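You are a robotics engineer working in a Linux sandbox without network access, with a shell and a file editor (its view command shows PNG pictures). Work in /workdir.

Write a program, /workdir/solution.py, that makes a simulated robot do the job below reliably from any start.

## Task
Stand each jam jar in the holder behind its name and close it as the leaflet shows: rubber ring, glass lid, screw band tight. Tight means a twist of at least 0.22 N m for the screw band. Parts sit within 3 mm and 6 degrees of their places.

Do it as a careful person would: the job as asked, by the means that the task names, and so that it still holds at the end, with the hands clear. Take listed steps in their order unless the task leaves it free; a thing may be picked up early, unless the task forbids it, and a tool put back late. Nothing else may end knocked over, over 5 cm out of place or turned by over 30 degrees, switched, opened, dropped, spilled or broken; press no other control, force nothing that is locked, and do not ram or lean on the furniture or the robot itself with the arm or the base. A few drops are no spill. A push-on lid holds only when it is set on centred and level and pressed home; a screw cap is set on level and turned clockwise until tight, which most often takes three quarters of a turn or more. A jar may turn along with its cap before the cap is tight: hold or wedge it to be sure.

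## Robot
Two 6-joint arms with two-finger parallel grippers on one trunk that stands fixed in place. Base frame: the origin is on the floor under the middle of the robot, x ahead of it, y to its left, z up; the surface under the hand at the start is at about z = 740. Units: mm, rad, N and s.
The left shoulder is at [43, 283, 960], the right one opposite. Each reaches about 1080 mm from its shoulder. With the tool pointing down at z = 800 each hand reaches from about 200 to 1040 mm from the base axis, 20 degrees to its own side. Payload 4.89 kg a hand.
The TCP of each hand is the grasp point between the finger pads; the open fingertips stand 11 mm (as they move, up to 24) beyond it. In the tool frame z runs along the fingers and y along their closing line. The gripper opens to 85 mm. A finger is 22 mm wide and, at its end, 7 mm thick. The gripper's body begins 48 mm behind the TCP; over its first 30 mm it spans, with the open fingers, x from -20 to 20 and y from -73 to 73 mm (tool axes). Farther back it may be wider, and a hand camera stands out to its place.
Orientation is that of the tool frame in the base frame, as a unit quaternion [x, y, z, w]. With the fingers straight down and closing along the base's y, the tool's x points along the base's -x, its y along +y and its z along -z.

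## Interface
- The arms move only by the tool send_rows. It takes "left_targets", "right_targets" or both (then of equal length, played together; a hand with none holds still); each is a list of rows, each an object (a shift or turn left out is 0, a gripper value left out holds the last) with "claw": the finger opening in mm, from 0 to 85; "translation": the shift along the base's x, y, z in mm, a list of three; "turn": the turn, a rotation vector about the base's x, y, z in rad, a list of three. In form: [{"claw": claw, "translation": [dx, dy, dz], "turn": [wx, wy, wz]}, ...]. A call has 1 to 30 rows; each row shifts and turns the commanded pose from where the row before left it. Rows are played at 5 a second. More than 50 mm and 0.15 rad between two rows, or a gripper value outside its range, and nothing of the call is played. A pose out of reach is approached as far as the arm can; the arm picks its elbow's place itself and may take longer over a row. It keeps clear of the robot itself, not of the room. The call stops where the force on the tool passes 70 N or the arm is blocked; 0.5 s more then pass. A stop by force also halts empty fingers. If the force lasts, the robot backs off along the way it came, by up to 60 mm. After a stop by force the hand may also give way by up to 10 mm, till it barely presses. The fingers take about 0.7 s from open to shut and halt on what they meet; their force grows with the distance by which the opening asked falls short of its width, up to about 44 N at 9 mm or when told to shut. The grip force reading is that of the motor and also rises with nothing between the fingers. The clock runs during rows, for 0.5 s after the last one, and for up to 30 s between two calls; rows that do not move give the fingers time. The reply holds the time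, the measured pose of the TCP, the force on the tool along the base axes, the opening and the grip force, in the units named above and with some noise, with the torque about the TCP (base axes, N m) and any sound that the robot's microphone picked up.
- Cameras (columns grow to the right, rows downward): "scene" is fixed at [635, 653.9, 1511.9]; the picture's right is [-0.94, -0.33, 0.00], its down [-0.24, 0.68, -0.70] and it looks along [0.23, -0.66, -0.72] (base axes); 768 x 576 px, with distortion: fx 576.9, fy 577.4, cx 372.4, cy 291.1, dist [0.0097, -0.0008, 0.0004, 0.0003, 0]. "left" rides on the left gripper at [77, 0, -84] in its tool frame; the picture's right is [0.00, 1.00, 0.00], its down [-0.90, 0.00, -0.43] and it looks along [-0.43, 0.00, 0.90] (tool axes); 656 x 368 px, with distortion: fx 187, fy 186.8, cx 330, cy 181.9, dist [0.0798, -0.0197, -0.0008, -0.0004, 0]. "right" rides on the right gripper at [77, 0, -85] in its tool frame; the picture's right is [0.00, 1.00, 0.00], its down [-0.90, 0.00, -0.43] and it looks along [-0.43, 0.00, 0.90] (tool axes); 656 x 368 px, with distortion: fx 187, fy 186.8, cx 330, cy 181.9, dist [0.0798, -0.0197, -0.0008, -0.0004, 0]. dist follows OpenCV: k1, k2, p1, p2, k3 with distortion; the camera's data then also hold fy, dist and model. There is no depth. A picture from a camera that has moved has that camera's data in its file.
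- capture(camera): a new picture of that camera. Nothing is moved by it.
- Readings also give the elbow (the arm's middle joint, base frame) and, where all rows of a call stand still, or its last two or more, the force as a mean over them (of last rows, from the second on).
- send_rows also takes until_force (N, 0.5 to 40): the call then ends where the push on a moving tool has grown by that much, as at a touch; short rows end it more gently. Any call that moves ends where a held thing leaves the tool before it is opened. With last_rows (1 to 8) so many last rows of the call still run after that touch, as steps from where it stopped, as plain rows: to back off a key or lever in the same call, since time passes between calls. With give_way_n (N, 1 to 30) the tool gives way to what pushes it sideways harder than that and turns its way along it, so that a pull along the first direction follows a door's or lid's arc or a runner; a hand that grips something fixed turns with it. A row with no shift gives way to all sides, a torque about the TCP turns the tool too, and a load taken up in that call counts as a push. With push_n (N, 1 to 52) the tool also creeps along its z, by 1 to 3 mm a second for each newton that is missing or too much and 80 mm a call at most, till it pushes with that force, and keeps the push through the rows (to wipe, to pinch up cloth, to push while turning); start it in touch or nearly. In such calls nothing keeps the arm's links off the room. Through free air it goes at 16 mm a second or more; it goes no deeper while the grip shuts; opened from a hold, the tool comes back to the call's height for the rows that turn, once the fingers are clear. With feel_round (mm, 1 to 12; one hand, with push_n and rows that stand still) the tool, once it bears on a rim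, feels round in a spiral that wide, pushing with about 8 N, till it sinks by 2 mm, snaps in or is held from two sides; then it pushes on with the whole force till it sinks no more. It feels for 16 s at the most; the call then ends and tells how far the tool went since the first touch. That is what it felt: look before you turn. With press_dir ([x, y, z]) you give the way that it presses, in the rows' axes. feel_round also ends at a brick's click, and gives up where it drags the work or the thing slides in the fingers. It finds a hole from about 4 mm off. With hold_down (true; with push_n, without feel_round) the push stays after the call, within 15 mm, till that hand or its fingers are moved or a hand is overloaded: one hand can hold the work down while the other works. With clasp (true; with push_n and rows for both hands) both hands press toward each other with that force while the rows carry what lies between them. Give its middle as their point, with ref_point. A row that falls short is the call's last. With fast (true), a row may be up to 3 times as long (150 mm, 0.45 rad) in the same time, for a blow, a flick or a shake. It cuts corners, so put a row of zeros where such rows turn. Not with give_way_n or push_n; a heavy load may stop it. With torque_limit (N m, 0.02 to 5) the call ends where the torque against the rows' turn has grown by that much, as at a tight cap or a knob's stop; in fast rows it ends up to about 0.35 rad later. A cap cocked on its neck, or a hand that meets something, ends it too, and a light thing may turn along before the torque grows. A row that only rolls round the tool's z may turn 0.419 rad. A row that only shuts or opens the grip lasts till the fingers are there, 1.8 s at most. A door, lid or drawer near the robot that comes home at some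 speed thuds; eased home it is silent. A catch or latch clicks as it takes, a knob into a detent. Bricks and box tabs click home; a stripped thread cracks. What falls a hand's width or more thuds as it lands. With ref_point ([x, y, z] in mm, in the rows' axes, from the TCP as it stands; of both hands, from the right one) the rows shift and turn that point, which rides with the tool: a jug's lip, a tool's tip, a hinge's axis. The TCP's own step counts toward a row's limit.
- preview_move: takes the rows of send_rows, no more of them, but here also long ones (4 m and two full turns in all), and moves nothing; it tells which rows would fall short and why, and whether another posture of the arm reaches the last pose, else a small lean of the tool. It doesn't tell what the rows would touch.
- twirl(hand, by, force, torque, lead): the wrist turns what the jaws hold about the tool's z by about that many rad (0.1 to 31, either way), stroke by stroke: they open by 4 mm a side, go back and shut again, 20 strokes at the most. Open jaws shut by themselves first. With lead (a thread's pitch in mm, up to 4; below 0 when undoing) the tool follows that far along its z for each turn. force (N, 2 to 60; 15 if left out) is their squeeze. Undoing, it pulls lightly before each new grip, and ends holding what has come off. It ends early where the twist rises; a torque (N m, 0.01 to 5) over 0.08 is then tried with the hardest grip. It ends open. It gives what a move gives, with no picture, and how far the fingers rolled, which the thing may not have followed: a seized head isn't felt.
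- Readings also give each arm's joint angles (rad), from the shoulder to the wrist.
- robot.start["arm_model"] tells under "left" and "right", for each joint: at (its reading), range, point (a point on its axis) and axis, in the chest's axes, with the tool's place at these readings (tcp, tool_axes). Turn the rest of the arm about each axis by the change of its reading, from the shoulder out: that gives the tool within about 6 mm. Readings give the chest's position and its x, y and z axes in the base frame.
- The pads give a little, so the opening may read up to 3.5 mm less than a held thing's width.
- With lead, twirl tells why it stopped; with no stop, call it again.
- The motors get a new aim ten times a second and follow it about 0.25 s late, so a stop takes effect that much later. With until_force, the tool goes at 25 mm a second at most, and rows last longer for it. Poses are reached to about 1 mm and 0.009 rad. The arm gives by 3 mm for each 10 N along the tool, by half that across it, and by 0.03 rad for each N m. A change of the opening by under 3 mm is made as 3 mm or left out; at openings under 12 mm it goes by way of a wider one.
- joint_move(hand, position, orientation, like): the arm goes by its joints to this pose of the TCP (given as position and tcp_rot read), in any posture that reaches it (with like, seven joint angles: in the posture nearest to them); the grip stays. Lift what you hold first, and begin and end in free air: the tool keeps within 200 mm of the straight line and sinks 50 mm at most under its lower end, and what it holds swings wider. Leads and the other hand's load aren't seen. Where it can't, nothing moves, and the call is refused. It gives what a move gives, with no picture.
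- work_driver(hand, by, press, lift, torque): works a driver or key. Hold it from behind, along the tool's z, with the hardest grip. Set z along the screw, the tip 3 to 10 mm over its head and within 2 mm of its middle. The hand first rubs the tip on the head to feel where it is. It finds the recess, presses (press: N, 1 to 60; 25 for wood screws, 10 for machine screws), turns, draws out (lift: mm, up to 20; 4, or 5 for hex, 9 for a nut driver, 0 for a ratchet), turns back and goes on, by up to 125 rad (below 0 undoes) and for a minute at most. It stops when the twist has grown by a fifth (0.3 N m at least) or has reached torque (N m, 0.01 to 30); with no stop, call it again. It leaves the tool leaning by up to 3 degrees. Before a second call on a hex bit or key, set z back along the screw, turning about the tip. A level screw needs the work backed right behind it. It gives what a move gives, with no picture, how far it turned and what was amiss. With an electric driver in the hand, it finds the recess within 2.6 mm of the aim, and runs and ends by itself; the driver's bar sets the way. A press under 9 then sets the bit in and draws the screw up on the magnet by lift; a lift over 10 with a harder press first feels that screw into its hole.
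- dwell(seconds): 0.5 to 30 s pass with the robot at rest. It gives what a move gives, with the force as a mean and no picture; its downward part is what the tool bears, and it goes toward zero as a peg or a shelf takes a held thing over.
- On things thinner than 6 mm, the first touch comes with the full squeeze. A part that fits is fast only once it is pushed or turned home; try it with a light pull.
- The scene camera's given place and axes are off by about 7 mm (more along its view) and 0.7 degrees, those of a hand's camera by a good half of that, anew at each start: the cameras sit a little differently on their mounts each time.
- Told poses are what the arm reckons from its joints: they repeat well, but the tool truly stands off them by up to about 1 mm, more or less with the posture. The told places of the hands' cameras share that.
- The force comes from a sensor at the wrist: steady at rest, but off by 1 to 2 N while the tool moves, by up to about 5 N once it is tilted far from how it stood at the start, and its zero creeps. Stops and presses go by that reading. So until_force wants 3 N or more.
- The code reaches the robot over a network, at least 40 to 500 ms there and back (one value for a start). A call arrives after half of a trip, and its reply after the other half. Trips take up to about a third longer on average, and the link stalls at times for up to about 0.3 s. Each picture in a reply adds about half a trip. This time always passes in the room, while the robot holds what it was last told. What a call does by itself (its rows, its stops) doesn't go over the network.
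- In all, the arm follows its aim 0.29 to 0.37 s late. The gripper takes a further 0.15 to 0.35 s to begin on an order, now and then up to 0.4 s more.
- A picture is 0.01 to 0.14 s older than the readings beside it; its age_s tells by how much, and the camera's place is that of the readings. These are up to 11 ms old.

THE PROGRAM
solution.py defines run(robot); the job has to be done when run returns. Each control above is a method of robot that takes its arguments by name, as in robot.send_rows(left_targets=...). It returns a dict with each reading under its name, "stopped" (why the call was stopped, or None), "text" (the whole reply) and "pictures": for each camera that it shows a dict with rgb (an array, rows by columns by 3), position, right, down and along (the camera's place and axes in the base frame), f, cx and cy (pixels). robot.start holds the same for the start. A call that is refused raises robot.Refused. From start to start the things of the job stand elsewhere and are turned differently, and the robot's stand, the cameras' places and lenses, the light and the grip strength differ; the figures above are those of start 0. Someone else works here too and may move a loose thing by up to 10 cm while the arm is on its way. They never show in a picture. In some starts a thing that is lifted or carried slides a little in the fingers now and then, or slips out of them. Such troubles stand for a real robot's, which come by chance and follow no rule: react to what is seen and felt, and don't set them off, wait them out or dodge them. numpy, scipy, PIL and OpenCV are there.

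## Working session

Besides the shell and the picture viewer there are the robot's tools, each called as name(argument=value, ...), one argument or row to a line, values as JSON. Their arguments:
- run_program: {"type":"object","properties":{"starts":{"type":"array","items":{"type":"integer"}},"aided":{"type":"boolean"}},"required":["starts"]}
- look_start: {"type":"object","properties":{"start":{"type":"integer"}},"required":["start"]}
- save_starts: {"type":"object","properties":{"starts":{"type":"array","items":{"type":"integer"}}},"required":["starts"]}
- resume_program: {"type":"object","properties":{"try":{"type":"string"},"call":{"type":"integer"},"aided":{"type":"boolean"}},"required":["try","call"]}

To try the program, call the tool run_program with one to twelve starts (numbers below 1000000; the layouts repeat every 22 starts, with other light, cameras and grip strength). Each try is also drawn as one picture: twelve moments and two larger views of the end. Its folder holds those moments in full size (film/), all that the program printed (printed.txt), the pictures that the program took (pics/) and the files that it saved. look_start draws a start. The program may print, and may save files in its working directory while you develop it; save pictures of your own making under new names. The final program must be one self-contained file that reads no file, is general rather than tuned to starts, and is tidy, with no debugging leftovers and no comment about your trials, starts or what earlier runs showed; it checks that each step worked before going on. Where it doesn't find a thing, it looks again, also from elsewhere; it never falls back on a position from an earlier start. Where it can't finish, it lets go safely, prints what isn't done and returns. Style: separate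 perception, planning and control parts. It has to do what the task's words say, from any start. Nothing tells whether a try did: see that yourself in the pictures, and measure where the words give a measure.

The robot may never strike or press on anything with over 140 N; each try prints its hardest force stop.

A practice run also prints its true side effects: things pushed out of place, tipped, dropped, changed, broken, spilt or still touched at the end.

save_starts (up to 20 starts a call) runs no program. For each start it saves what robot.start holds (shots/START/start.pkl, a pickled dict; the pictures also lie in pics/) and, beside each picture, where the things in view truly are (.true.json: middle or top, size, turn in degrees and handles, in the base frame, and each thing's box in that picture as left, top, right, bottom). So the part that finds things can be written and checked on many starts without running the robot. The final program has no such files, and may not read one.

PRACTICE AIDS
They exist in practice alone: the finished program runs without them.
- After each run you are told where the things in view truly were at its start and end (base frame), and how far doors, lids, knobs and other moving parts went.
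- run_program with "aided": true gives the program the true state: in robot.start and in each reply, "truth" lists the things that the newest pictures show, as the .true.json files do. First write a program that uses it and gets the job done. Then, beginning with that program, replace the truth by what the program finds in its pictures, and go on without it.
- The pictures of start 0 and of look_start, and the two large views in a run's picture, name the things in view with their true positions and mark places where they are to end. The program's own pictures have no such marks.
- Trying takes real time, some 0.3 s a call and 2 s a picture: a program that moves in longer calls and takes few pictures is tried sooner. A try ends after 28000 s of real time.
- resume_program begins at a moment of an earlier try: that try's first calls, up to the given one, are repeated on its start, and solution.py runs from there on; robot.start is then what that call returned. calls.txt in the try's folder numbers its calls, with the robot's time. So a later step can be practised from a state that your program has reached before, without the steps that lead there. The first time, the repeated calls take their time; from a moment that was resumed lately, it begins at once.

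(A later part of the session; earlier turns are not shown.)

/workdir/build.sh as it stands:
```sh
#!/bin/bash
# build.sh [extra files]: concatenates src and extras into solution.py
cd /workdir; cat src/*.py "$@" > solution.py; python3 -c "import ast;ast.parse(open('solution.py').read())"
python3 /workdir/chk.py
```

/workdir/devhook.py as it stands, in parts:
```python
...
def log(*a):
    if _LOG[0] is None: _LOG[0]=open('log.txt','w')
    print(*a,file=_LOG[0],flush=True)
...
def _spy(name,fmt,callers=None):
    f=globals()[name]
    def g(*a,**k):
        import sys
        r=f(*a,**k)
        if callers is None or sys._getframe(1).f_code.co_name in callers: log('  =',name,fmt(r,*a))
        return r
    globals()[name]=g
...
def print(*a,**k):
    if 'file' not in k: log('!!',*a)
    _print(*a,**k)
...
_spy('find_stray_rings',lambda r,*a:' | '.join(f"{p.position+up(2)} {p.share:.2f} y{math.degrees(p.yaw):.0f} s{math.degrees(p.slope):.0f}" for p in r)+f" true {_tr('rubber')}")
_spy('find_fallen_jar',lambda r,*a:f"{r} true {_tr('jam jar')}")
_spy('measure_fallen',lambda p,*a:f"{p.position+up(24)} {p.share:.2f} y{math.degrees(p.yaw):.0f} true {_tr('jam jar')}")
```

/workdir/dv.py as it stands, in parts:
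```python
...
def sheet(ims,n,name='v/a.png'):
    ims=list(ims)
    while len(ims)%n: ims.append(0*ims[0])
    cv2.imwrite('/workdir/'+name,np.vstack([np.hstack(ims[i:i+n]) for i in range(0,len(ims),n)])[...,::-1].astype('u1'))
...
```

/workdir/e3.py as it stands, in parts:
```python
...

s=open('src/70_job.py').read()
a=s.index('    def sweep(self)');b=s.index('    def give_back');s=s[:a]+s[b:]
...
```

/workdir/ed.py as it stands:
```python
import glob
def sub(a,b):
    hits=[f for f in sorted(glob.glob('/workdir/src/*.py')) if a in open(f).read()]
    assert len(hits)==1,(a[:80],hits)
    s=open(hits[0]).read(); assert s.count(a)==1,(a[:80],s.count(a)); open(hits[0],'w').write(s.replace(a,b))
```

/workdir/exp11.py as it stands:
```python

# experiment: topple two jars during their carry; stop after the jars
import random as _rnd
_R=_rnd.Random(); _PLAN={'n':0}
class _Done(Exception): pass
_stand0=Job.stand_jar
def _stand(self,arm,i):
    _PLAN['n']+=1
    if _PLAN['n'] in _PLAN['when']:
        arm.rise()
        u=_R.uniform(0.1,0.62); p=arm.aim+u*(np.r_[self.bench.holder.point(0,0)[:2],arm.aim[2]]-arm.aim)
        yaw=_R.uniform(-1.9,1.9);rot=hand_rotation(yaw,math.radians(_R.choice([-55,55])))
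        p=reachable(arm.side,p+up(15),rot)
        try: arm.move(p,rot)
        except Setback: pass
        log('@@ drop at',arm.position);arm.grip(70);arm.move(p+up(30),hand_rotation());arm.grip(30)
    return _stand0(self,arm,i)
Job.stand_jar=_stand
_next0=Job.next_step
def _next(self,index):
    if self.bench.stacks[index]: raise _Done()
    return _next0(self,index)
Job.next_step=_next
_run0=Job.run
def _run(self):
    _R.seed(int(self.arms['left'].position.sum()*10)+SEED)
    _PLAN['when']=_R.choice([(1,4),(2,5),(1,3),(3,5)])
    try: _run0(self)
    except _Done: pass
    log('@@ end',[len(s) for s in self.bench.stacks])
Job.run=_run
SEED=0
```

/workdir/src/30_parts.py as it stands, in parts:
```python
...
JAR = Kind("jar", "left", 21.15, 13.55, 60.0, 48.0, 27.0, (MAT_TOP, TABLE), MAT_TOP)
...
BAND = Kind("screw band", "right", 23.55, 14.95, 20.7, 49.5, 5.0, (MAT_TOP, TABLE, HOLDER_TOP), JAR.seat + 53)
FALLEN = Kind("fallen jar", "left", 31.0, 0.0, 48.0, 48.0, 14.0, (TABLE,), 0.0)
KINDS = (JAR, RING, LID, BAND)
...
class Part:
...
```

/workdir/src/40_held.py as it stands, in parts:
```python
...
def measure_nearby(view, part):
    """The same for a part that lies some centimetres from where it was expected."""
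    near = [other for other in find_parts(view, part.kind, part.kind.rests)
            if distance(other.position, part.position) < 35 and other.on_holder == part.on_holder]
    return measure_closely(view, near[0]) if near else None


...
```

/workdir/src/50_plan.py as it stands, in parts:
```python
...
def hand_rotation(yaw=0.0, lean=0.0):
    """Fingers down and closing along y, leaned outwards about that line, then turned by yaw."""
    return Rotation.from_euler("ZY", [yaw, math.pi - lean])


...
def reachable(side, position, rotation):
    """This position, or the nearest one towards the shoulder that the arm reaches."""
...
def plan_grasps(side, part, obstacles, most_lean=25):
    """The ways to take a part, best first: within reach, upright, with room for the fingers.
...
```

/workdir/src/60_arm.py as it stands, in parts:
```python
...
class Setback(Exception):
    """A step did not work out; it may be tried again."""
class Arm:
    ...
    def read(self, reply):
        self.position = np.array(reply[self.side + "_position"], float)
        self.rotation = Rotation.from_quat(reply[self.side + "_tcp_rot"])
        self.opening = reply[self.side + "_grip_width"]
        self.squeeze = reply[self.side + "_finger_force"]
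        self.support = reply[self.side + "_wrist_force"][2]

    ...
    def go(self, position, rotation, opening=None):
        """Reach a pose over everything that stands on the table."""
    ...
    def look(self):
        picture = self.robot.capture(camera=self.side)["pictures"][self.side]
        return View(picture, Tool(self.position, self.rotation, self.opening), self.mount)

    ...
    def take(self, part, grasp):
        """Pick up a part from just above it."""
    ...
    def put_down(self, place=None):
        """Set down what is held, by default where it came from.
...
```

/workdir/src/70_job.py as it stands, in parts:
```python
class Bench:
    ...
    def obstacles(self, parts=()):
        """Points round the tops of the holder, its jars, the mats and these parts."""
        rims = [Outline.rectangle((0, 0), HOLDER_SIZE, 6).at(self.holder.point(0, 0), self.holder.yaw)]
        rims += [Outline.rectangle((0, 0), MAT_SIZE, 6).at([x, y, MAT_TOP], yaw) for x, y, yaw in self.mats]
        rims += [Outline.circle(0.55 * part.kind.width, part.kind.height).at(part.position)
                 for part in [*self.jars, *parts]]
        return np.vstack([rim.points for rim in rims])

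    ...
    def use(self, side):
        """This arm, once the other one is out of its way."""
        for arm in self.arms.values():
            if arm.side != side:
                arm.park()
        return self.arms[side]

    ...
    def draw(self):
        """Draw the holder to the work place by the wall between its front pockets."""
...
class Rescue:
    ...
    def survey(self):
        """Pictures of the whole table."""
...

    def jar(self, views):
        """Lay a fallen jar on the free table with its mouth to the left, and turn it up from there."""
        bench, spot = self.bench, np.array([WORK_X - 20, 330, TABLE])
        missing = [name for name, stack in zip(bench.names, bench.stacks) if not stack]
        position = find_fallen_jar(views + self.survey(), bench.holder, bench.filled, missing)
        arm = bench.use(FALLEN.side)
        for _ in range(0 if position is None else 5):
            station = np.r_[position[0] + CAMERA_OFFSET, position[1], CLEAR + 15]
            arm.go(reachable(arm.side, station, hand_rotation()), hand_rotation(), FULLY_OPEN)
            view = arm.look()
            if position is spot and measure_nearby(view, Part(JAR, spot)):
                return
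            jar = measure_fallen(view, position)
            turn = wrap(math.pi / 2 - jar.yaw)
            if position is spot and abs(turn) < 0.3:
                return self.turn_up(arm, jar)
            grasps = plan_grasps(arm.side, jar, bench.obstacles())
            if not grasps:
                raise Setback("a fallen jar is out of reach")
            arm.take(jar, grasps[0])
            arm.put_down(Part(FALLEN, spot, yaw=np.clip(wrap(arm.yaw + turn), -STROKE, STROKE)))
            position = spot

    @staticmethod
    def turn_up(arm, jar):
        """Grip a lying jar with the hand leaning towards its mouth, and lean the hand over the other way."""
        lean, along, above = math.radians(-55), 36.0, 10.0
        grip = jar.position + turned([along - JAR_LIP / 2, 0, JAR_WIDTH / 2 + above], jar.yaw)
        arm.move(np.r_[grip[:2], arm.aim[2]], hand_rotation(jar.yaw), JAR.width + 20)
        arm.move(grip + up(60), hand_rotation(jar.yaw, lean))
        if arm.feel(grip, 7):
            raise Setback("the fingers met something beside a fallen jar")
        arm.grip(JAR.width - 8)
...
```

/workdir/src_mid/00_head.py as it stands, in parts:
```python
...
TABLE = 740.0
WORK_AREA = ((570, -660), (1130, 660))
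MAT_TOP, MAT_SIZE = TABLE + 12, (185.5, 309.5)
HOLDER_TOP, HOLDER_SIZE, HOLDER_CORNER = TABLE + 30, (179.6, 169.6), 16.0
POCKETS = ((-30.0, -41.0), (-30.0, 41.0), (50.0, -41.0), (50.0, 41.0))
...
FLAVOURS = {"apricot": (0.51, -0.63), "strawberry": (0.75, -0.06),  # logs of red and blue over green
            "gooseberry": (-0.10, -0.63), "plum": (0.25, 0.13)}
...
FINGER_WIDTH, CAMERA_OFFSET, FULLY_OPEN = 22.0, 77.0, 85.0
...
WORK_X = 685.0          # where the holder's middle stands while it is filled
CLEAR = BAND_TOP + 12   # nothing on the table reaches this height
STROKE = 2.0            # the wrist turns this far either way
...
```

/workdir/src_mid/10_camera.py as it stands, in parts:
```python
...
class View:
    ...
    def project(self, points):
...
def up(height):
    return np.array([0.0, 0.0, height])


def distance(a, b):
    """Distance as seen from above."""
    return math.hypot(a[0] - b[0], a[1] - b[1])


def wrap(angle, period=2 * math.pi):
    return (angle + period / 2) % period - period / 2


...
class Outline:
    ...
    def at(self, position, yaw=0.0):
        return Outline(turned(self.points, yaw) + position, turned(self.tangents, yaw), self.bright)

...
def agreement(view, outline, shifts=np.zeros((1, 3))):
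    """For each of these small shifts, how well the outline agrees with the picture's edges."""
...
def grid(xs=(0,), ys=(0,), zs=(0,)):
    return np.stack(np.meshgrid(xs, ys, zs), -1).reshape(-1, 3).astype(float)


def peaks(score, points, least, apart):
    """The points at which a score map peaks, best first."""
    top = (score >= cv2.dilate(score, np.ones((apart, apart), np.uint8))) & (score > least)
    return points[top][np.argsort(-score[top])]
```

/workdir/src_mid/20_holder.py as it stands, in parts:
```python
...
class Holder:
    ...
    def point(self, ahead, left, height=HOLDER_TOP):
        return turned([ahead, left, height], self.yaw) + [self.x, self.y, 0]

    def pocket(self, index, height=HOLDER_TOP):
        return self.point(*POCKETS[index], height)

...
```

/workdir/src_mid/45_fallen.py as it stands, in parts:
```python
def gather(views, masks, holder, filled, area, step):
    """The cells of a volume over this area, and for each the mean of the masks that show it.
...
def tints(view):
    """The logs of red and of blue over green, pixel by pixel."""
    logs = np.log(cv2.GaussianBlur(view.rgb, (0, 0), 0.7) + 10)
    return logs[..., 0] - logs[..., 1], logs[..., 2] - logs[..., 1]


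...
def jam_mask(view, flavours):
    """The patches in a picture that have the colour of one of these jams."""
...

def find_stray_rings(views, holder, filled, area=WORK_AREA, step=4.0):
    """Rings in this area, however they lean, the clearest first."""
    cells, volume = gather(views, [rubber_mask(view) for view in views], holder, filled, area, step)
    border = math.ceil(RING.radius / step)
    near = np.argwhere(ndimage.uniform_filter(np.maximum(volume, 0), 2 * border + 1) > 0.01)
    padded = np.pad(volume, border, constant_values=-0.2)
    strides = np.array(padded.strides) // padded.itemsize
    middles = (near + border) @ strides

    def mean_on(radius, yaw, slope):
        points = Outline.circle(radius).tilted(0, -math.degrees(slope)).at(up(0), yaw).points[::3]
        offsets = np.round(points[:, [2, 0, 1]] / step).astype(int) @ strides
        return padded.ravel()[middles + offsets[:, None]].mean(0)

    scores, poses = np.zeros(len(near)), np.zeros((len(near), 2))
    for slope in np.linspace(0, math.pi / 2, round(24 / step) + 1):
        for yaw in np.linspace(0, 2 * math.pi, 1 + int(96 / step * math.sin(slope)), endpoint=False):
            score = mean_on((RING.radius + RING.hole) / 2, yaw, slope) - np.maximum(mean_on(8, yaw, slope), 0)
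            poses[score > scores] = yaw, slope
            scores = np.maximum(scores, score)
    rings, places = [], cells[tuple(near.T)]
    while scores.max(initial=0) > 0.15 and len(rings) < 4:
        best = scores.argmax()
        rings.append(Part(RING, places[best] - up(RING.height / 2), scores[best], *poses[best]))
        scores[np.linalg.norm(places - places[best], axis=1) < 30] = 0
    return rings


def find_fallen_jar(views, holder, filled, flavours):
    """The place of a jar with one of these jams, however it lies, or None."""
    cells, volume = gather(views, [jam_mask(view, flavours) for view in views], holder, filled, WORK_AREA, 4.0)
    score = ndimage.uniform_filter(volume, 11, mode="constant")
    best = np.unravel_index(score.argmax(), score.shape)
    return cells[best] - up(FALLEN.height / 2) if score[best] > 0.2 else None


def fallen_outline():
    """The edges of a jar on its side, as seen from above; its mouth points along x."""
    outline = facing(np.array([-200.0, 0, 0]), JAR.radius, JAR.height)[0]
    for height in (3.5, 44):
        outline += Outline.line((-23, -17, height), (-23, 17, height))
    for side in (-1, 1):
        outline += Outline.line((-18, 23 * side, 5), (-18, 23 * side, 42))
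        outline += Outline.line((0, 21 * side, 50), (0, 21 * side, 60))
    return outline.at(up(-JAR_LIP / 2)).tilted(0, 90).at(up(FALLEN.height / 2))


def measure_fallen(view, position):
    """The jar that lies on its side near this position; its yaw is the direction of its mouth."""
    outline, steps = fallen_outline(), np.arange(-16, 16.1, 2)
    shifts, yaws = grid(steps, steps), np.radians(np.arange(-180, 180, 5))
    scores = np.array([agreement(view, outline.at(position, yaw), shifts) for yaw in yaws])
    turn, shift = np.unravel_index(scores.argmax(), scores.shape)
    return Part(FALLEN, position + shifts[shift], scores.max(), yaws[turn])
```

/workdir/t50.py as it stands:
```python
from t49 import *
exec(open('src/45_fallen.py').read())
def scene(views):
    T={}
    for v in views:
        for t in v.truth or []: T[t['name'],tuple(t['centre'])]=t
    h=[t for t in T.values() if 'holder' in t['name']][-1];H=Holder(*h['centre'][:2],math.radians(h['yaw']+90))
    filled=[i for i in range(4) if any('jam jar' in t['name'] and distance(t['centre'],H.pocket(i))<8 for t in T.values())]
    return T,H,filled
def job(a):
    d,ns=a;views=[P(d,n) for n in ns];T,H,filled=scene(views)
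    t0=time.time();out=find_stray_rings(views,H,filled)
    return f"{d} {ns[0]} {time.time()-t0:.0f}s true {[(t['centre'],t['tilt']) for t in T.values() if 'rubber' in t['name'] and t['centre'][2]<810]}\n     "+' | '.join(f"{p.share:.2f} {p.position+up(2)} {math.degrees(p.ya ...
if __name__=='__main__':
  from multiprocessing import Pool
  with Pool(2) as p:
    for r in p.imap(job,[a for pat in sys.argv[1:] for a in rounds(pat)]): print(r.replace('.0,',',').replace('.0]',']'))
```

```bash
cd /workdir; cat > t51.py <<'E'
from t50 import *
d='034_start109'
views=[P(d,n) for n in (150,152,154,156,158,160)]
T,H,filled=scene(views);print(H,filled,[(t['name'],t['centre'],t['tilt'],t['yaw']) for t in T.values() if 'jam jar' in t['name'] and t['tilt']>3])
for fl in (['plum'],['apricot'],['strawberry'],['gooseberry']):
    t0=time.time();print(fl,find_fallen_jar(views,H,filled,fl),time.time()-t0)
p=find_fallen_jar(views,H,filled,['plum'])
ims=[]
for v in views[:3]+[P(d,436),P(d,456),P(d,156)]:
    j=measure_fallen(v,p);print(v.origin,j.position,j.share,math.degrees(j.yaw))
    ims.append(draw(v,fallen_outline().at(j.position,j.yaw),5,360))
sheet(ims,3)
E
python3 t51.py
```

```text
Holder(x=698.0, y=12.0, yaw=-0.03490658503988659) [0, 2, 3] [('plum jam jar', [913.0, 292.0, 781.0], 90, -132.0)]
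['plum'] None 0.4951171875
['apricot'] [934. 616. 762.] 1.7182846069335938
['strawberry'] None 0.5751409530639648
['gooseberry'] [642. -20. 766.] 0.5864427089691162Traceback (most recent call last):
  File "/workdir/t51.py", line 10, in <module>
    j=measure_fallen(v,p);print(v.origin,j.position,j.share,math.degrees(j.yaw))
  File "<string>", line 100, in measure_fallen
  File "/workdir/src/10_camera.py", line 132, in at
    return Outline(turned(self.points, yaw) + position, turned(self.tangents, yaw), self.bright)
                   ~~~~~~~~~~~~~~~~~~~~~~~~~^~~~~~~~~~
TypeError: unsupported operand type(s) for +: 'float' and 'NoneType'
```

```bash
cd /workdir; cat > t52.py <<'E'
from t50 import *
d='034_start109'
ims=[]
for n in (150,152,156):
    v=P(d,n);ims+=[v.rgb[::-1,::-1],np.dstack([jam_mask(v,['plum']),jam_mask(v,['apricot']),jam_mask(v,['gooseberry'])])[::-1,::-1]*255]
sheet(ims,2)
v=P(d,150);r,b=tints(v)
for dx in (-20,-10,0,10,20):
  u=v.project(np.array([913+dx,292-dx,790.])).astype(int);print(v.rgb[u[1],u[0]],r[u[1],u[0]],b[u[1],u[0]])
E
python3 t52.py
```

```text
[69. 74. 77.] -0.06935024 0.027917385
[86. 53. 71.] 0.406991 0.24266195
[203. 181. 172.] 0.11064482 -0.04560423
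[183. 160. 160.] 0.13862276 0.004064083
[196. 210. 193.] -0.066482544 -0.07856035
```

View /workdir/v/a.png

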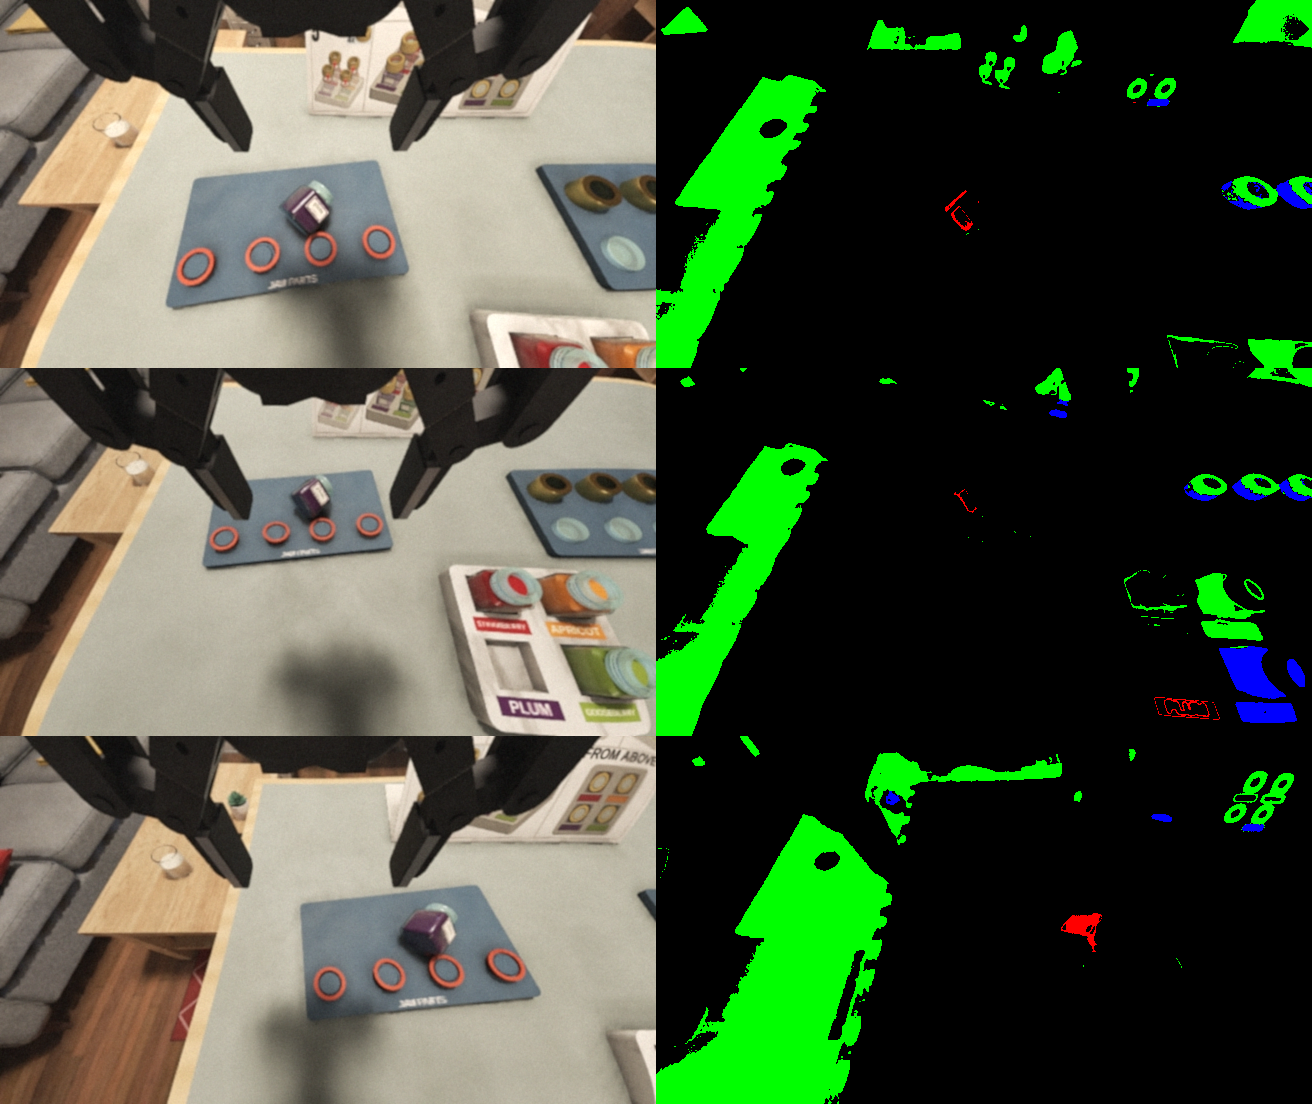

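```bash
cd /workdir; cat > t53.py <<'E'
from t50 import *
import re
def jam_mask(view, flavours):
    seen = np.dstack(tints(view))
    seen -= np.median(seen.reshape(-1,2),0)*0
    known = np.array([FLAVOURS[f] for f in flavours])
    along = seen @ known.T / (known**2).sum(1)
    aside = np.abs(seen[..., ::-1]*[1,-1] @ known.T) / (known**2).sum(1)
    return np.clip((along - np.maximum(aside,0.3)) / 0.2, 0, 1).max(-1).astype(np.float32)
def job(d):
    L=open(f'runs/{d}/log.txt').read()
    ns=[int(m[1]) for m in re.finditer(r'#(\d+) pic \w+ look<survey_mats',L)][:2]+[int(m[1]) for m in re.finditer(r'#(\d+) pic \w+ look<search',L)][:1]+[int(m[1]) for m in re.finditer(r'#(\d+) pic \w+ look<locate<draw',L)][:1]
    views=[P(d,n) for n in ns];T,H,filled=scene(views[2:3]) if any('holder' in t['name'] for t in views[2].truth) else scene(views);out=d[4:]
    for fl in FLAVOURS:
        cells,vol=gather(views,[jam_mask(v,[fl]) for v in views],H,[],((570,-200),(1080,520)),4.0)
        sc=ndimage.uniform_filter(vol,11,mode='constant')
        js=[t for t in T.values() if 'jam jar' in t['name']];t=[t for t in js if fl in t['name']]
        if not t: continue
        dd=np.linalg.norm(cells-t[-1]['centre'],axis=-1);near=dd<40
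        far=np.all([np.linalg.norm(cells-j['centre'],axis=-1)>60 for j in js],0)
        b=cells[near][sc[near].argmax()]-t[-1]['centre']
        out+=f" {fl[:2]} {sc[near].max():.2f}{b.astype(int)}/{sc[far].max():.2f}"
    return out
if __name__=='__main__':
  from multiprocessing import Pool
  with Pool(2) as p:
    for r in p.imap(job,[x.split('/')[-1] for x in sorted(glob.glob('runs/034*'))]): print(r)
  d='034_start109';views=[P(d,n) for n in (150,152,154,156,158,160)];T,H,filled=scene(views)
  cells,vol=gather(views,[jam_mask(v,['plum']) for v in views],H,filled,((570,-200),(1080,520)),4.0);sc=ndimage.uniform_filter(vol,11,mode='constant');print(sc.max(),cells.reshape(-1,3)[sc.argmax()])
E
python3 t53.py
```

```text
start100 ap 0.40[  2  -3 -13]/0.34 st 0.27[ 0  1 -5]/0.35 go 0.38[ 2  1 -1]/0.29 pl 0.25[ 9 10 -9]/0.22
start101 ap 0.37[  1  -3 -13]/0.27 st 0.27[ 0  2 -9]/0.32 go 0.43[ 3  2 -1]/0.30 pl 0.24[-1  1 -1]/0.26
start102 ap 0.44[-3  1 -9]/0.31 st 0.28[-2  1 -9]/0.32 go 0.42[ 2 -2 -1]/0.32 pl 0.39[  1  10 -21]/0.21
start103 ap 0.38[ -1  -1 -13]/0.30 st 0.26[ 1 -1 -9]/0.36 go 0.33[ 3 -1 -1]/0.26 pl 0.30[  3   8 -13]/0.27
start104 ap 0.41[  2   1 -13]/0.34 st 0.26[-1  1 -5]/0.32 go 0.29[ 3  1 -5]/0.38 pl 0.33[  8   5 -13]/0.24
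start105 ap 0.34[ 0  0 -9]/0.53 st 0.27[-2  0 -5]/0.31 go 0.30[ 0 -2  3]/0.31 pl 0.24[ 5  4 -5]/0.26
start106 ap 0.33[  5  -3 -13]/0.20 st 0.23[  5   1 -13]/0.29 go 0.28[ 4 -2 -1]/0.27 pl 0.25[ 2  6 -9]/0.25
start107 ap 0.42[  7   1 -17]/0.64 st 0.36[ 1  1 -5]/0.31 go 0.36[-5  2  7]/0.28 pl 0.23[ 1  2 -9]/0.28
start108 ap 0.28[ -3   0 -17]/0.32 st 0.17[-6  1 -9]/0.30 go 0.47[  3   5 -13]/0.51 pl 0.30[ -1   3 -13]/0.24
start109 ap 0.38[  2  -1 -13]/0.33 st 0.29[-1 -1 -5]/0.34 go 0.48[  8   8 -17]/0.40 pl 0.40[  5   4 -17]/0.26
start110 ap 0.41[ -4  -1 -17]/0.34 st 0.25[ -1   0 -13]/0.29 go 0.28[  0   0 -13]/0.38 pl 0.31[ 10   8 -21]/0.24
start111 ap 0.41[  4  -3 -13]/0.32 st 0.25[  3  -3 -17]/0.33 go 0.37[ 1 -2 -5]/0.33 pl 0.33[ 11   6 -21]/0.21
0.5003892 [910. 300. 778.]
```

```bash
cd /workdir; python3 - <<'E'
from ed import sub
s=open('src/45_fallen.py').read()
a=s.index('def jam_mask');b=s.index('def find_stray_rings')
s=s[:a]+'''def jam_mask(view, flavours):
    """The patches in a picture that have the colour of one of these jams."""
    seen, known = np.dstack(tints(view)), np.array([FLAVOURS[flavour] for flavour in flavours])
    known = known.T / (known ** 2).sum(1)
    along, aside = seen @ known, np.abs(seen[..., ::-1] * [1, -1] @ known)
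    return np.clip((along - np.maximum(aside, 0.3)) / 0.2, 0, 1).max(-1).astype(np.float32)


'''+s[b:]
a=s.index('def find_fallen_jar');b=s.index('def fallen_outline')
s=s[:a]+'''def find_fallen_jars(views, holder, filled, flavours):
    """The places where a jar with one of these jams may lie, the likeliest first."""
    cells, volume = gather(views, [jam_mask(view, flavours) for view in views], holder, filled, JAR_AREA, 4.0)
    score = ndimage.uniform_filter(np.maximum(volume, 0), 11, mode="constant").max(0)
    return [place - up(2) for place in peaks(score, cells[0], 0.15, 15)
            if all(distance(place, holder.pocket(index)) > 40 for index in filled)][:3]


'''+s[b:]
a=s.index('def measure_fallen')
s=s[:a]+'''def measure_fallen(view, position):
    """The jar that lies on its side near this position; its yaw is the direction of its mouth."""
    outline, steps = fallen_outline(), np.arange(-16, 16.1, 2)
    shifts, yaws = grid(steps, steps, FALLEN.rests) - up(TABLE), np.radians(np.arange(-180, 180, 5))
    position = np.r_[position[:2], TABLE]
    scores = np.array([agreement(view, outline.at(position, yaw), shifts) for yaw in yaws])
    turn, shift = np.unravel_index(scores.argmax(), scores.shape)
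    return Part(FALLEN, position + shifts[shift], scores.max(), yaws[turn])

'''
open('src/45_fallen.py','w').write(s)
sub('14.0, (TABLE,), 0.0)','14.0, (TABLE, MAT_TOP, HOLDER_TOP), 0.0)')
sub('''WORK_AREA = ((570, -660), (1130, 660))
''','''WORK_AREA = ((570, -660), (1130, 660))
JAR_AREA = ((570, -200), (1090, 540))
''')
E
cat > t51.py <<'E'
from t50 import *
d='034_start109'
views=[P(d,n) for n in (150,152,154,156,158,160)]
T,H,filled=scene(views);print(H,filled,[(t['name'],t['centre'],t['tilt'],t['yaw']) for t in T.values() if 'jam jar' in t['name'] and t['tilt']>3])
for fl in (['plum'],['apricot'],['strawberry'],['gooseberry']):
    t0=time.time();print(fl,find_fallen_jars(views,H,filled,fl),time.time()-t0)
p=find_fallen_jars(views,H,filled,['plum'])[0]
ims=[]
for v in views[:2]+[P(d,436),P(d,456),P(d,156),P(d,158)]:
    j=measure_fallen(v,p);print(v.origin,j.position,j.share,math.degrees(j.yaw))
    ims.append(draw(v,fallen_outline().at(j.position,j.yaw),5,360))
sheet(ims,3)
E
python3 t51.py
```

```text
Holder(x=698.0, y=12.0, yaw=-0.03490658503988659) [0, 2, 3] [('plum jam jar', [913.0, 292.0, 781.0], 90, -132.0)]
['plum'] [array([910., 300., 740.]), array([638.,  56., 740.]), array([630.,  56., 740.])] 0.6169562339782715
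['apricot'] [array([ 942., -116.,  740.]), array([ 926., -180.,  740.]), array([858., 276., 740.])] 0.6308944225311279
['strawberry'] [array([858., 276., 740.]), array([866., 196., 740.]), array([850., 352., 740.])] 0.5598821640014648
['gooseberry'] [array([ 938., -116.,  740.]), array([ 926., -180.,  740.])] 0.425123929977417
[ 824.07  267.09 1030.9 ] [900. 294. 740.] 0.5845777427443634 135.0
[ 684.92  265.89 1030.09] [920. 290. 740.] 0.4483340696699706 20.0
[ 824.42  266.93 1031.23] [912. 286. 752.] 0.7291906221126717 -45.0
[ 825.81  267.24 1031.76] [926. 284. 740.] 0.6708958052385094 -40.0
[ 804.71  437.3  1031.4 ] [896. 310. 740.] 0.3763975804373295 -35.0
[ 685.21   55.95 1031.25] [914. 290. 740.] 0.4915924320790963 140.0
```

View /workdir/v/a.png

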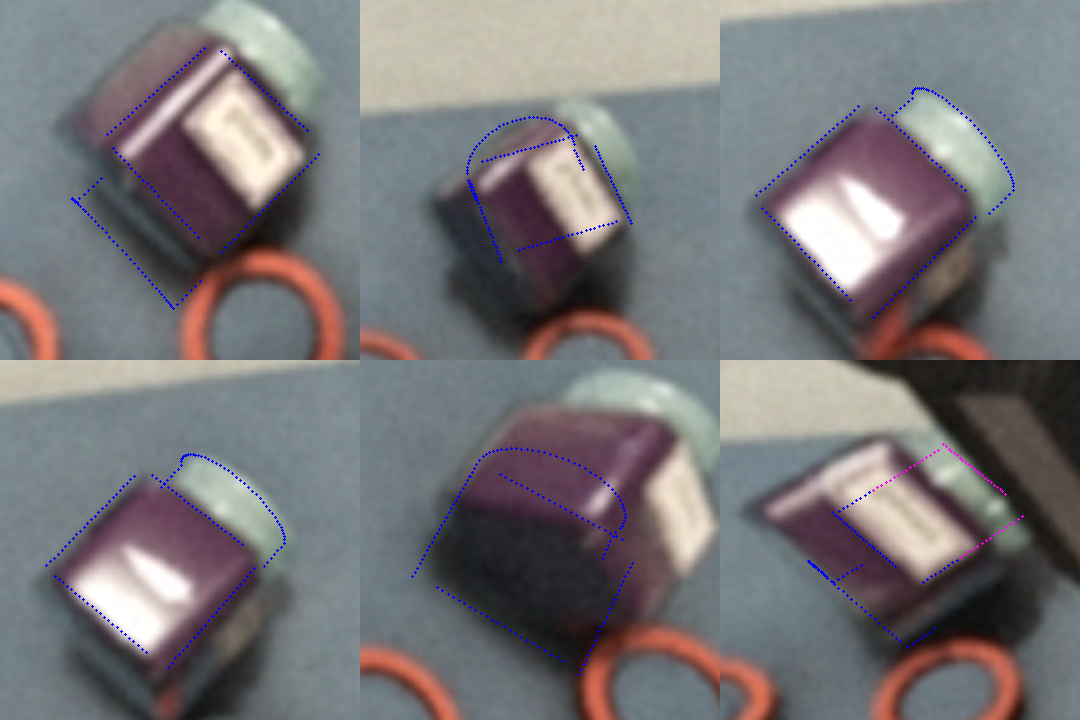

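```bash
cd /workdir; python3 - <<'E'
from ed import sub
s=open('src/70_job.py').read()
a=s.index('    def jar(self, views)');b=s.index('    @staticmethod\n    def turn_up')
s=s[:a]+'''    def look_down(self, point):
        """A picture from straight above this point."""
        arm = self.bench.use(FALLEN.side)
        station = np.r_[point[0] + CAMERA_OFFSET, point[1], CLEAR + 15]
        arm.go(reachable(arm.side, station, hand_rotation()), hand_rotation(), FULLY_OPEN)
        return arm.look()

    def jar(self, views):
        """Lay a fallen jar on the free table with its mouth to the left, and turn it up from there."""
        bench, arm, spot = self.bench, self.bench.arms[FALLEN.side], np.array([WORK_X - 20, 330, TABLE])
        missing = [name for name, stack in zip(bench.names, bench.stacks) if not stack]
        places = find_fallen_jars(views + self.survey(), bench.holder, bench.filled, missing)
        jars = (measure_fallen(self.look_down(place), place) for place in places)
        jar = next((jar for jar in jars if jar.share > 0.45), None)
        for _ in range(4 if jar else 0):
            turn = wrap(math.pi / 2 - jar.yaw)
            if distance(jar.position, spot) < 25 and abs(turn) < 0.3:
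                return self.turn_up(arm, jar)
            grasps = plan_grasps(arm.side, jar, bench.obstacles())
            if not grasps:
                raise Setback("a fallen jar is out of reach")
            arm.take(jar, grasps[0])
            arm.put_down(Part(FALLEN, spot, yaw=np.clip(wrap(arm.yaw + turn), -STROKE, STROKE)))
            view = self.look_down(spot)
            if measure_nearby(view, Part(JAR, spot)):
                return
            jar = measure_fallen(view, spot)

'''+s[b:]
open('src/70_job.py','w').write(s)
s=open('devhook.py').read().replace("_spy('find_fallen_jar',","_spy('find_fallen_jars',");open('devhook.py','w').write(s)
E
./build.sh exp11.py devhook.py; sed -n '/^class Rescue/,/^class Job/p' src/70_job.py | tail -22
```

```text
arity self.bench.tight.add(index) 1721
arity inspected.add(level) 1776
attr part.sum 278
                return
            jar = measure_fallen(view, spot)

    @staticmethod
    def turn_up(arm, jar):
        """Grip a lying jar with the hand leaning towards its mouth, and lean the hand over the other way."""
        lean, along, above = math.radians(-55), 36.0, 10.0
        grip = jar.position + turned([along - JAR_LIP / 2, 0, JAR_WIDTH / 2 + above], jar.yaw)
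        arm.move(np.r_[grip[:2], arm.aim[2]], hand_rotation(jar.yaw), JAR.width + 20)
        arm.move(grip + up(60), hand_rotation(jar.yaw, lean))
        if arm.feel(grip, 7):
            raise Setback("the fingers met something beside a fallen jar")
        arm.grip(JAR.width - 8)
        if abs(arm.opening - JAR.width) > 3.5:
            raise Setback("the fingers did not close on a fallen jar")
        arm.hold = Hold(FALLEN, np.array([above, 0, -along]), lean + math.pi / 2, JAR.width)
        arm.taken[FALLEN] = jar
        arm.move(grip + up(45), step=12.0)
        arm.put_down()


class Job:
```

run_program(
  starts=[120,121,122,123,124,125],
  aided=true,
)

```text
start 120: the program ran to its end; ended at 625 s after 390 calls; force stops 0; side effects: none; picture: runs/035_start120/film.png
truly, at the start (base frame, mm): marble jar holder middle [916.0, -22.0, 755.0], turned -91.0 degrees; strawberry jam jar middle [925.0, 230.0, 783.0], turned -81.0 degrees; apricot jam jar middle [923.0, 148.0, 783.0], turned 3.0 degrees; plum jam jar middle [901.0, 389.0, 783.0], turned -81.0 degrees; gooseberry jam jar middle [913.0, 310.0, 783.0], turned -81.0 degrees; rubber ring middle [820.0, 376.0, 762.0], turned -81.0 degrees; rubber ring middle [832.0, 297.0, 762.0], turned -81.0 degrees; rubber ring middle [844.0, 218.0, 762.0], turned -81.0 degrees; rubber ring middle [856.0, 139.0, 762.0], turned -81.0 degrees; glass lid middle [857.0, -165.0, 753.0], turned -90.0 degrees; glass lid middle [857.0, -245.0, 753.0], turned -90.0 degrees; glass lid middle [857.0, -325.0, 753.0], turned -90.0 degrees; glass lid middle [857.0, -405.0, 753.0], turned -90.0 degrees; screw band middle [939.0, -165.0, 762.0], turned 180.0 degrees; screw band middle [939.0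, -245.0, 762.0], turned 180.0 degrees; screw band middle [939.0, -325.0, 762.0], turned 180.0 degrees
truly, at the end (base frame, mm): marble jar holder middle [699.0, -8.0, 755.0], turned -91.0 degrees; strawberry jam jar middle [750.0, 32.0, 783.0], turned 88.0 degrees; apricot jam jar middle [748.0, -50.0, 783.0], turned 89.0 degrees; plum jam jar middle [670.0, 34.0, 783.0], turned -90.0 degrees; gooseberry jam jar middle [668.0, -48.0, 783.0], turned -90.0 degrees; rubber ring middle [817.0, 374.0, 762.0], turned -82.0 degrees; rubber ring middle [829.0, 295.0, 762.0], turned -82.0 degrees; rubber ring middle [610.0, 306.0, 742.0], turned 31.0 degrees; rubber ring middle [809.0, 147.0, 754.0], turned -129.0 degrees; glass lid middle [857.0, -165.0, 753.0], turned -90.0 degrees; glass lid middle [857.0, -245.0, 753.0], turned -90.0 degrees; glass lid middle [857.0, -325.0, 753.0], turned -90.0 degrees; glass lid middle [857.0, -405.0, 753.0], turned -90.0 degrees; screw band middle [939.0, -165.0, 762.0], turned 180.0 degrees; screw band middle [939.0, -245.0, 762.0], turned 180.0 degrees; screw band middle [939.0, -325.0, 762.0], turned 180.0 degrees
Setback: a jar slipped out of the fingers.
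Setback: a jar slipped out of the fingers.
Setback: a jar cannot be taken where it was seen.
Setback: a jar cannot be taken where it was seen.
Setback: a jar cannot be taken where it was seen.
Setback: no jar lay ready to be taken.
Setback: a jar cannot be taken where it was seen.
Setback: no jar lay ready to be taken.

start 121: the program ran to its end; ended at 756 s after 370 calls; force stops 0; side effects: none; picture: runs/035_start121/film.png
truly, at the start (base frame, mm): marble jar holder middle [902.0, -6.0, 755.0], turned -88.0 degrees; strawberry jam jar middle [903.0, 239.0, 783.0], turned -96.0 degrees; apricot jam jar middle [895.0, 159.0, 783.0], turned -96.0 degrees; plum jam jar middle [938.0, 387.0, 783.0], turned -110.0 degrees; gooseberry jam jar middle [912.0, 318.0, 783.0], turned -96.0 degrees; rubber ring middle [839.0, 407.0, 762.0], turned -96.0 degrees; rubber ring middle [830.0, 327.0, 762.0], turned -96.0 degrees; rubber ring middle [822.0, 247.0, 762.0], turned -96.0 degrees; rubber ring middle [813.0, 168.0, 762.0], turned -96.0 degrees; glass lid middle [857.0, -165.0, 753.0], turned -90.0 degrees; glass lid middle [857.0, -245.0, 753.0], turned -90.0 degrees; glass lid middle [857.0, -325.0, 753.0], turned -90.0 degrees; glass lid middle [857.0, -405.0, 753.0], turned -90.0 degrees; screw band middle [939.0, -165.0, 762.0], turned 180.0 degrees; screw band middle [939.0, -245.0, 762.0], turned 180.0 degrees; screw band middle [939.0, -325.0, 762.0], turned 180.0 degrees
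truly, at the end (base frame, mm): marble jar holder middle [698.0, 4.0, 755.0], turned -88.0 degrees; strawberry jam jar middle [746.0, 47.0, 783.0], turned -88.0 degrees; apricot jam jar middle [749.0, -35.0, 783.0], turned -88.0 degrees; plum jam jar middle [665.0, 44.0, 783.0], turned 92.0 degrees; gooseberry jam jar middle [670.0, -38.0, 783.0], turned -88.0 degrees; rubber ring middle [839.0, 407.0, 762.0], turned -96.0 degrees; rubber ring middle [829.0, 328.0, 762.0], turned -95.0 degrees; rubber ring middle [822.0, 253.0, 761.0], turned -93.0 degrees; rubber ring middle [813.0, 168.0, 762.0], turned -96.0 degrees; glass lid middle [857.0, -165.0, 753.0], turned -90.0 degrees; glass lid middle [857.0, -245.0, 753.0], turned -90.0 degrees; glass lid middle [857.0, -325.0, 753.0], turned -90.0 degrees; glass lid middle [857.0, -405.0, 753.0], turned -90.0 degrees; screw band middle [939.0, -165.0, 762.0], turned 180.0 degrees; screw band middle [939.0, -245.0, 762.0], turned 180.0 degrees; screw band middle [939.0, -325.0, 762.0], turned 180.0 degrees
Setback: a jar slipped out of the fingers.
Setback: a jar cannot be taken where it was seen.
Setback: a jar cannot be taken where it was seen.
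Setback: a jar cannot be taken where it was seen.
Setback: a jar cannot be taken where it was seen.
Setback: no jar lay ready to be taken.
Setback: a jar slipped out of the fingers.
Setback: no jar lay ready to be taken.

start 122: the program ran to its end; ended at 656 s after 386 calls; force stops 0; side effects: none; picture: runs/035_start122/film.png
truly, at the start (base frame, mm): marble jar holder middle [892.0, -10.0, 755.0], turned -79.0 degrees; strawberry jam jar middle [914.0, 239.0, 783.0], turned -91.0 degrees; apricot jam jar middle [912.0, 159.0, 783.0], turned -91.0 degrees; plum jam jar middle [925.0, 410.0, 783.0], turned 1.0 degrees; gooseberry jam jar middle [916.0, 319.0, 783.0], turned -91.0 degrees; rubber ring middle [835.0, 400.0, 762.0], turned -91.0 degrees; rubber ring middle [834.0, 320.0, 762.0], turned -91.0 degrees; rubber ring middle [832.0, 240.0, 762.0], turned -91.0 degrees; rubber ring middle [830.0, 160.0, 762.0], turned -91.0 degrees; glass lid middle [814.0, -166.0, 753.0], turned -89.0 degrees; glass lid middle [816.0, -246.0, 753.0], turned -89.0 degrees; glass lid middle [819.0, -326.0, 753.0], turned -89.0 degrees; glass lid middle [821.0, -406.0, 753.0], turned -89.0 degrees; screw band middle [896.0, -164.0, 762.0], turned -179.0 degrees; screw band middle [898.0, -244.0, 762.0], turned -179.0 degrees; screw band middle [901.0, -324.0, 762.0], turned -179.0 degrees
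truly, at the end (base frame, mm): marble jar holder middle [697.0, 2.0, 755.0], turned -79.0 degrees; strawberry jam jar middle [737.0, 51.0, 783.0], turned -79.0 degrees; apricot jam jar middle [754.0, -29.0, 783.0], turned -78.0 degrees; plum jam jar middle [659.0, 36.0, 783.0], turned -80.0 degrees; gooseberry jam jar middle [675.0, -44.0, 783.0], turned 101.0 degrees; rubber ring middle [835.0, 400.0, 762.0], turned -91.0 degrees; rubber ring middle [836.0, 317.0, 762.0], turned -91.0 degrees; rubber ring middle [828.0, 237.0, 762.0], turned -90.0 degrees; rubber ring middle [825.0, 160.0, 761.0], turned -91.0 degrees; glass lid middle [814.0, -166.0, 753.0], turned -89.0 degrees; glass lid middle [816.0, -246.0, 753.0], turned -89.0 degrees; glass lid middle [819.0, -326.0, 753.0], turned -89.0 degrees; glass lid middle [821.0, -406.0, 753.0], turned -89.0 degrees; screw band middle [896.0, -164.0, 762.0], turned -179.0 degrees; screw band middle [898.0, -244.0, 762.0], turned -179.0 degrees; screw band middle [901.0, -324.0, 762.0], turned -179.0 degrees
Setback: a jar slipped out of the fingers.
Setback: a jar slipped out of the fingers.
Setback: no jar lay ready to be taken.
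Setback: no jar lay ready to be taken.

start 123: the program ran to its end; ended at 614 s after 340 calls; force stops 0; side effects: none; picture: runs/035_start123/film.png
truly, at the start (base frame, mm): marble jar holder middle [909.0, -4.0, 755.0], turned -74.0 degrees; strawberry jam jar middle [930.0, 242.0, 783.0], turned -94.0 degrees; apricot jam jar middle [925.0, 163.0, 783.0], turned -94.0 degrees; plum jam jar middle [955.0, 391.0, 783.0], turned 70.0 degrees; gooseberry jam jar middle [935.0, 322.0, 783.0], turned -94.0 degrees; rubber ring middle [858.0, 407.0, 762.0], turned -94.0 degrees; rubber ring middle [853.0, 327.0, 762.0], turned -94.0 degrees; rubber ring middle [848.0, 248.0, 762.0], turned -94.0 degrees; rubber ring middle [843.0, 168.0, 762.0], turned -94.0 degrees; glass lid middle [857.0, -165.0, 753.0], turned -90.0 degrees; glass lid middle [857.0, -245.0, 753.0], turned -90.0 degrees; glass lid middle [857.0, -325.0, 753.0], turned -90.0 degrees; glass lid middle [857.0, -405.0, 753.0], turned -90.0 degrees; screw band middle [939.0, -165.0, 762.0], turned 180.0 degrees; screw band middle [939.0, -245.0, 762.0], turned 180.0 degrees; screw band middle [939.0, -325.0, 762.0], turned 180.0 degrees
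truly, at the end (base frame, mm): marble jar holder middle [698.0, 3.0, 755.0], turned -74.0 degrees; strawberry jam jar middle [736.0, 56.0, 783.0], turned -76.0 degrees; apricot jam jar middle [758.0, -22.0, 783.0], turned -76.0 degrees; plum jam jar middle [659.0, 35.0, 783.0], turned 107.0 degrees; gooseberry jam jar middle [680.0, -44.0, 783.0], turned 108.0 degrees; rubber ring middle [858.0, 407.0, 762.0], turned -94.0 degrees; rubber ring middle [853.0, 327.0, 762.0], turned -94.0 degrees; rubber ring middle [847.0, 244.0, 763.0], turned -88.0 degrees; rubber ring middle [863.0, 150.0, 760.0], turned -91.0 degrees; glass lid middle [857.0, -165.0, 753.0], turned -90.0 degrees; glass lid middle [857.0, -245.0, 753.0], turned -90.0 degrees; glass lid middle [857.0, -325.0, 753.0], turned -90.0 degrees; glass lid middle [857.0, -405.0, 753.0], turned -90.0 degrees; screw band middle [939.0, -165.0, 762.0], turned 180.0 degrees; screw band middle [939.0, -245.0, 762.0], turned 180.0 degrees; screw band middle [939.0, -325.0, 762.0], turned 180.0 degrees
Setback: a jar slipped out of the fingers.
Setback: no jar lay ready to be taken.
Setback: a jar slipped out of the fingers.
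Setback: no jar lay ready to be taken.

start 124: the program ran to its end; ended at 794 s after 533 calls; force stops 0; side effects: none; picture: runs/035_start124/film.png
truly, at the start (base frame, mm): marble jar holder middle [930.0, 7.0, 755.0], turned -93.0 degrees; strawberry jam jar middle [904.0, 223.0, 783.0], turned -5.0 degrees; apricot jam jar middle [917.0, 143.0, 783.0], turned 157.0 degrees; plum jam jar middle [893.0, 418.0, 783.0], turned -122.0 degrees; gooseberry jam jar middle [912.0, 322.0, 783.0], turned -84.0 degrees; rubber ring middle [822.0, 392.0, 762.0], turned -84.0 degrees; rubber ring middle [830.0, 313.0, 762.0], turned -84.0 degrees; rubber ring middle [839.0, 233.0, 762.0], turned -84.0 degrees; rubber ring middle [848.0, 154.0, 762.0], turned -84.0 degrees; glass lid middle [821.0, -178.0, 753.0], turned -80.0 degrees; glass lid middle [834.0, -257.0, 753.0], turned -80.0 degrees; glass lid middle [848.0, -335.0, 753.0], turned -80.0 degrees; glass lid middle [861.0, -414.0, 753.0], turned -80.0 degrees; screw band middle [902.0, -164.0, 762.0], turned -170.0 degrees; screw band middle [915.0, -243.0, 762.0], turned -170.0 degrees; screw band middle [929.0, -322.0, 762.0], turned -170.0 degrees
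truly, at the end (base frame, mm): marble jar holder middle [689.0, -4.0, 755.0], turned -93.0 degrees; strawberry jam jar middle [742.0, 34.0, 783.0], turned 87.0 degrees; apricot jam jar middle [737.0, -48.0, 783.0], turned -93.0 degrees; plum jam jar middle [567.0, 218.0, 764.0], turned -163.0 degrees; gooseberry jam jar middle [656.0, -44.0, 783.0], turned -93.0 degrees; rubber ring middle [822.0, 392.0, 762.0], turned -84.0 degrees; rubber ring middle [831.0, 313.0, 762.0], turned -84.0 degrees; rubber ring middle [839.0, 233.0, 762.0], turned -84.0 degrees; rubber ring middle [848.0, 154.0, 762.0], turned -84.0 degrees; glass lid middle [821.0, -178.0, 753.0], turned -80.0 degrees; glass lid middle [834.0, -257.0, 753.0], turned -80.0 degrees; glass lid middle [848.0, -335.0, 753.0], turned -80.0 degrees; glass lid middle [861.0, -414.0, 753.0], turned -80.0 degrees; screw band middle [902.0, -164.0, 762.0], turned -170.0 degrees; screw band middle [915.0, -243.0, 762.0], turned -170.0 degrees; screw band middle [929.0, -322.0, 762.0], turned -170.0 degrees
Setback: a jar slipped out of the fingers.
Setback: no jar lay ready to be taken.
Setback: no jar lay ready to be taken.
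Setback: no jar lay ready to be taken.
Setback: no jar lay ready to be taken.
Setback: no jar lay ready to be taken.
Setback: no jar lay ready to be taken.
Setback: no jar lay ready to be taken.
Setback: no jar lay ready to be taken.
Setback: no jar lay ready to be taken.

start 125: the program ran to its end; ended at 1425 s after 883 calls; force stops 0; side effects: none; picture: runs/035_start125/film.png
truly, at the start (base frame, mm): marble jar holder middle [871.0, -5.0, 755.0], turned -92.0 degrees; strawberry jam jar middle [917.0, 233.0, 783.0], turned -95.0 degrees; apricot jam jar middle [911.0, 153.0, 783.0], turned -95.0 degrees; plum jam jar middle [943.0, 384.0, 783.0], turned -148.0 degrees; gooseberry jam jar middle [923.0, 313.0, 783.0], turned -95.0 degrees; rubber ring middle [848.0, 399.0, 762.0], turned -95.0 degrees; rubber ring middle [842.0, 319.0, 762.0], turned -95.0 degrees; rubber ring middle [835.0, 239.0, 762.0], turned -95.0 degrees; rubber ring middle [829.0, 160.0, 762.0], turned -95.0 degrees; glass lid middle [831.0, -148.0, 753.0], turned -91.0 degrees; glass lid middle [830.0, -228.0, 753.0], turned -91.0 degrees; glass lid middle [828.0, -308.0, 753.0], turned -91.0 degrees; glass lid middle [827.0, -388.0, 753.0], turned -91.0 degrees; screw band middle [913.0, -149.0, 762.0], turned 179.0 degrees; screw band middle [912.0, -229.0, 762.0], turned 179.0 degrees; screw band middle [910.0, -309.0, 762.0], turned 179.0 degrees
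truly, at the end (base frame, mm): marble jar holder middle [699.0, -1.0, 755.0], turned -92.0 degrees; strawberry jam jar middle [750.0, 39.0, 783.0], turned -94.0 degrees; apricot jam jar middle [738.0, 355.0, 764.0], turned -70.0 degrees; plum jam jar middle [665.0, 328.0, 764.0], turned 92.0 degrees; gooseberry jam jar middle [667.0, -41.0, 783.0], turned -94.0 degrees; rubber ring middle [848.0, 399.0, 762.0], turned -95.0 degrees; rubber ring middle [842.0, 319.0, 762.0], turned -95.0 degrees; rubber ring middle [835.0, 239.0, 762.0], turned -95.0 degrees; rubber ring middle [829.0, 160.0, 762.0], turned -95.0 degrees; glass lid middle [831.0, -148.0, 753.0], turned -91.0 degrees; glass lid middle [830.0, -228.0, 753.0], turned -91.0 degrees; glass lid middle [828.0, -308.0, 753.0], turned -91.0 degrees; glass lid middle [827.0, -388.0, 753.0], turned -91.0 degrees; screw band middle [913.0, -149.0, 762.0], turned 179.0 degrees; screw band middle [912.0, -229.0, 762.0], turned 179.0 degrees; screw band middle [910.0, -309.0, 762.0], turned 179.0 degrees
Setback: the fingers met something beside a jar.
Setback: a jar slipped out of the fingers.
Setback: a jar slipped out of the fingers.
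Setback: the fingers met something beside a fallen jar.
Setback: the fingers met something beside a fallen jar.
Setback: the fingers met something beside a fallen jar.
Setback: a jar cannot be taken where it was seen.
Setback: the fingers met something beside a fallen jar.
Setback: the fingers met something beside a fallen jar.
Setback: a jar cannot be taken where it was seen.
Setback: the fingers met something beside a fallen jar.
Setback: the fingers met something beside a fallen jar.
Setback: the fingers met something beside a fallen jar.
Setback: the fingers met something beside a fallen jar.
Setback: the fingers met something beside a fallen jar.
Setback: the fingers met something beside a fallen jar.
Setback: the fingers met something beside a fallen jar.
Setback: the fingers met something beside a fallen jar.
Setback: the fingers met something beside a fallen jar.
Setback: the fingers met something beside a fallen jar.
Setback: the fingers met something beside a fallen jar.
Setback: the fingers met something beside a fallen jar.
```

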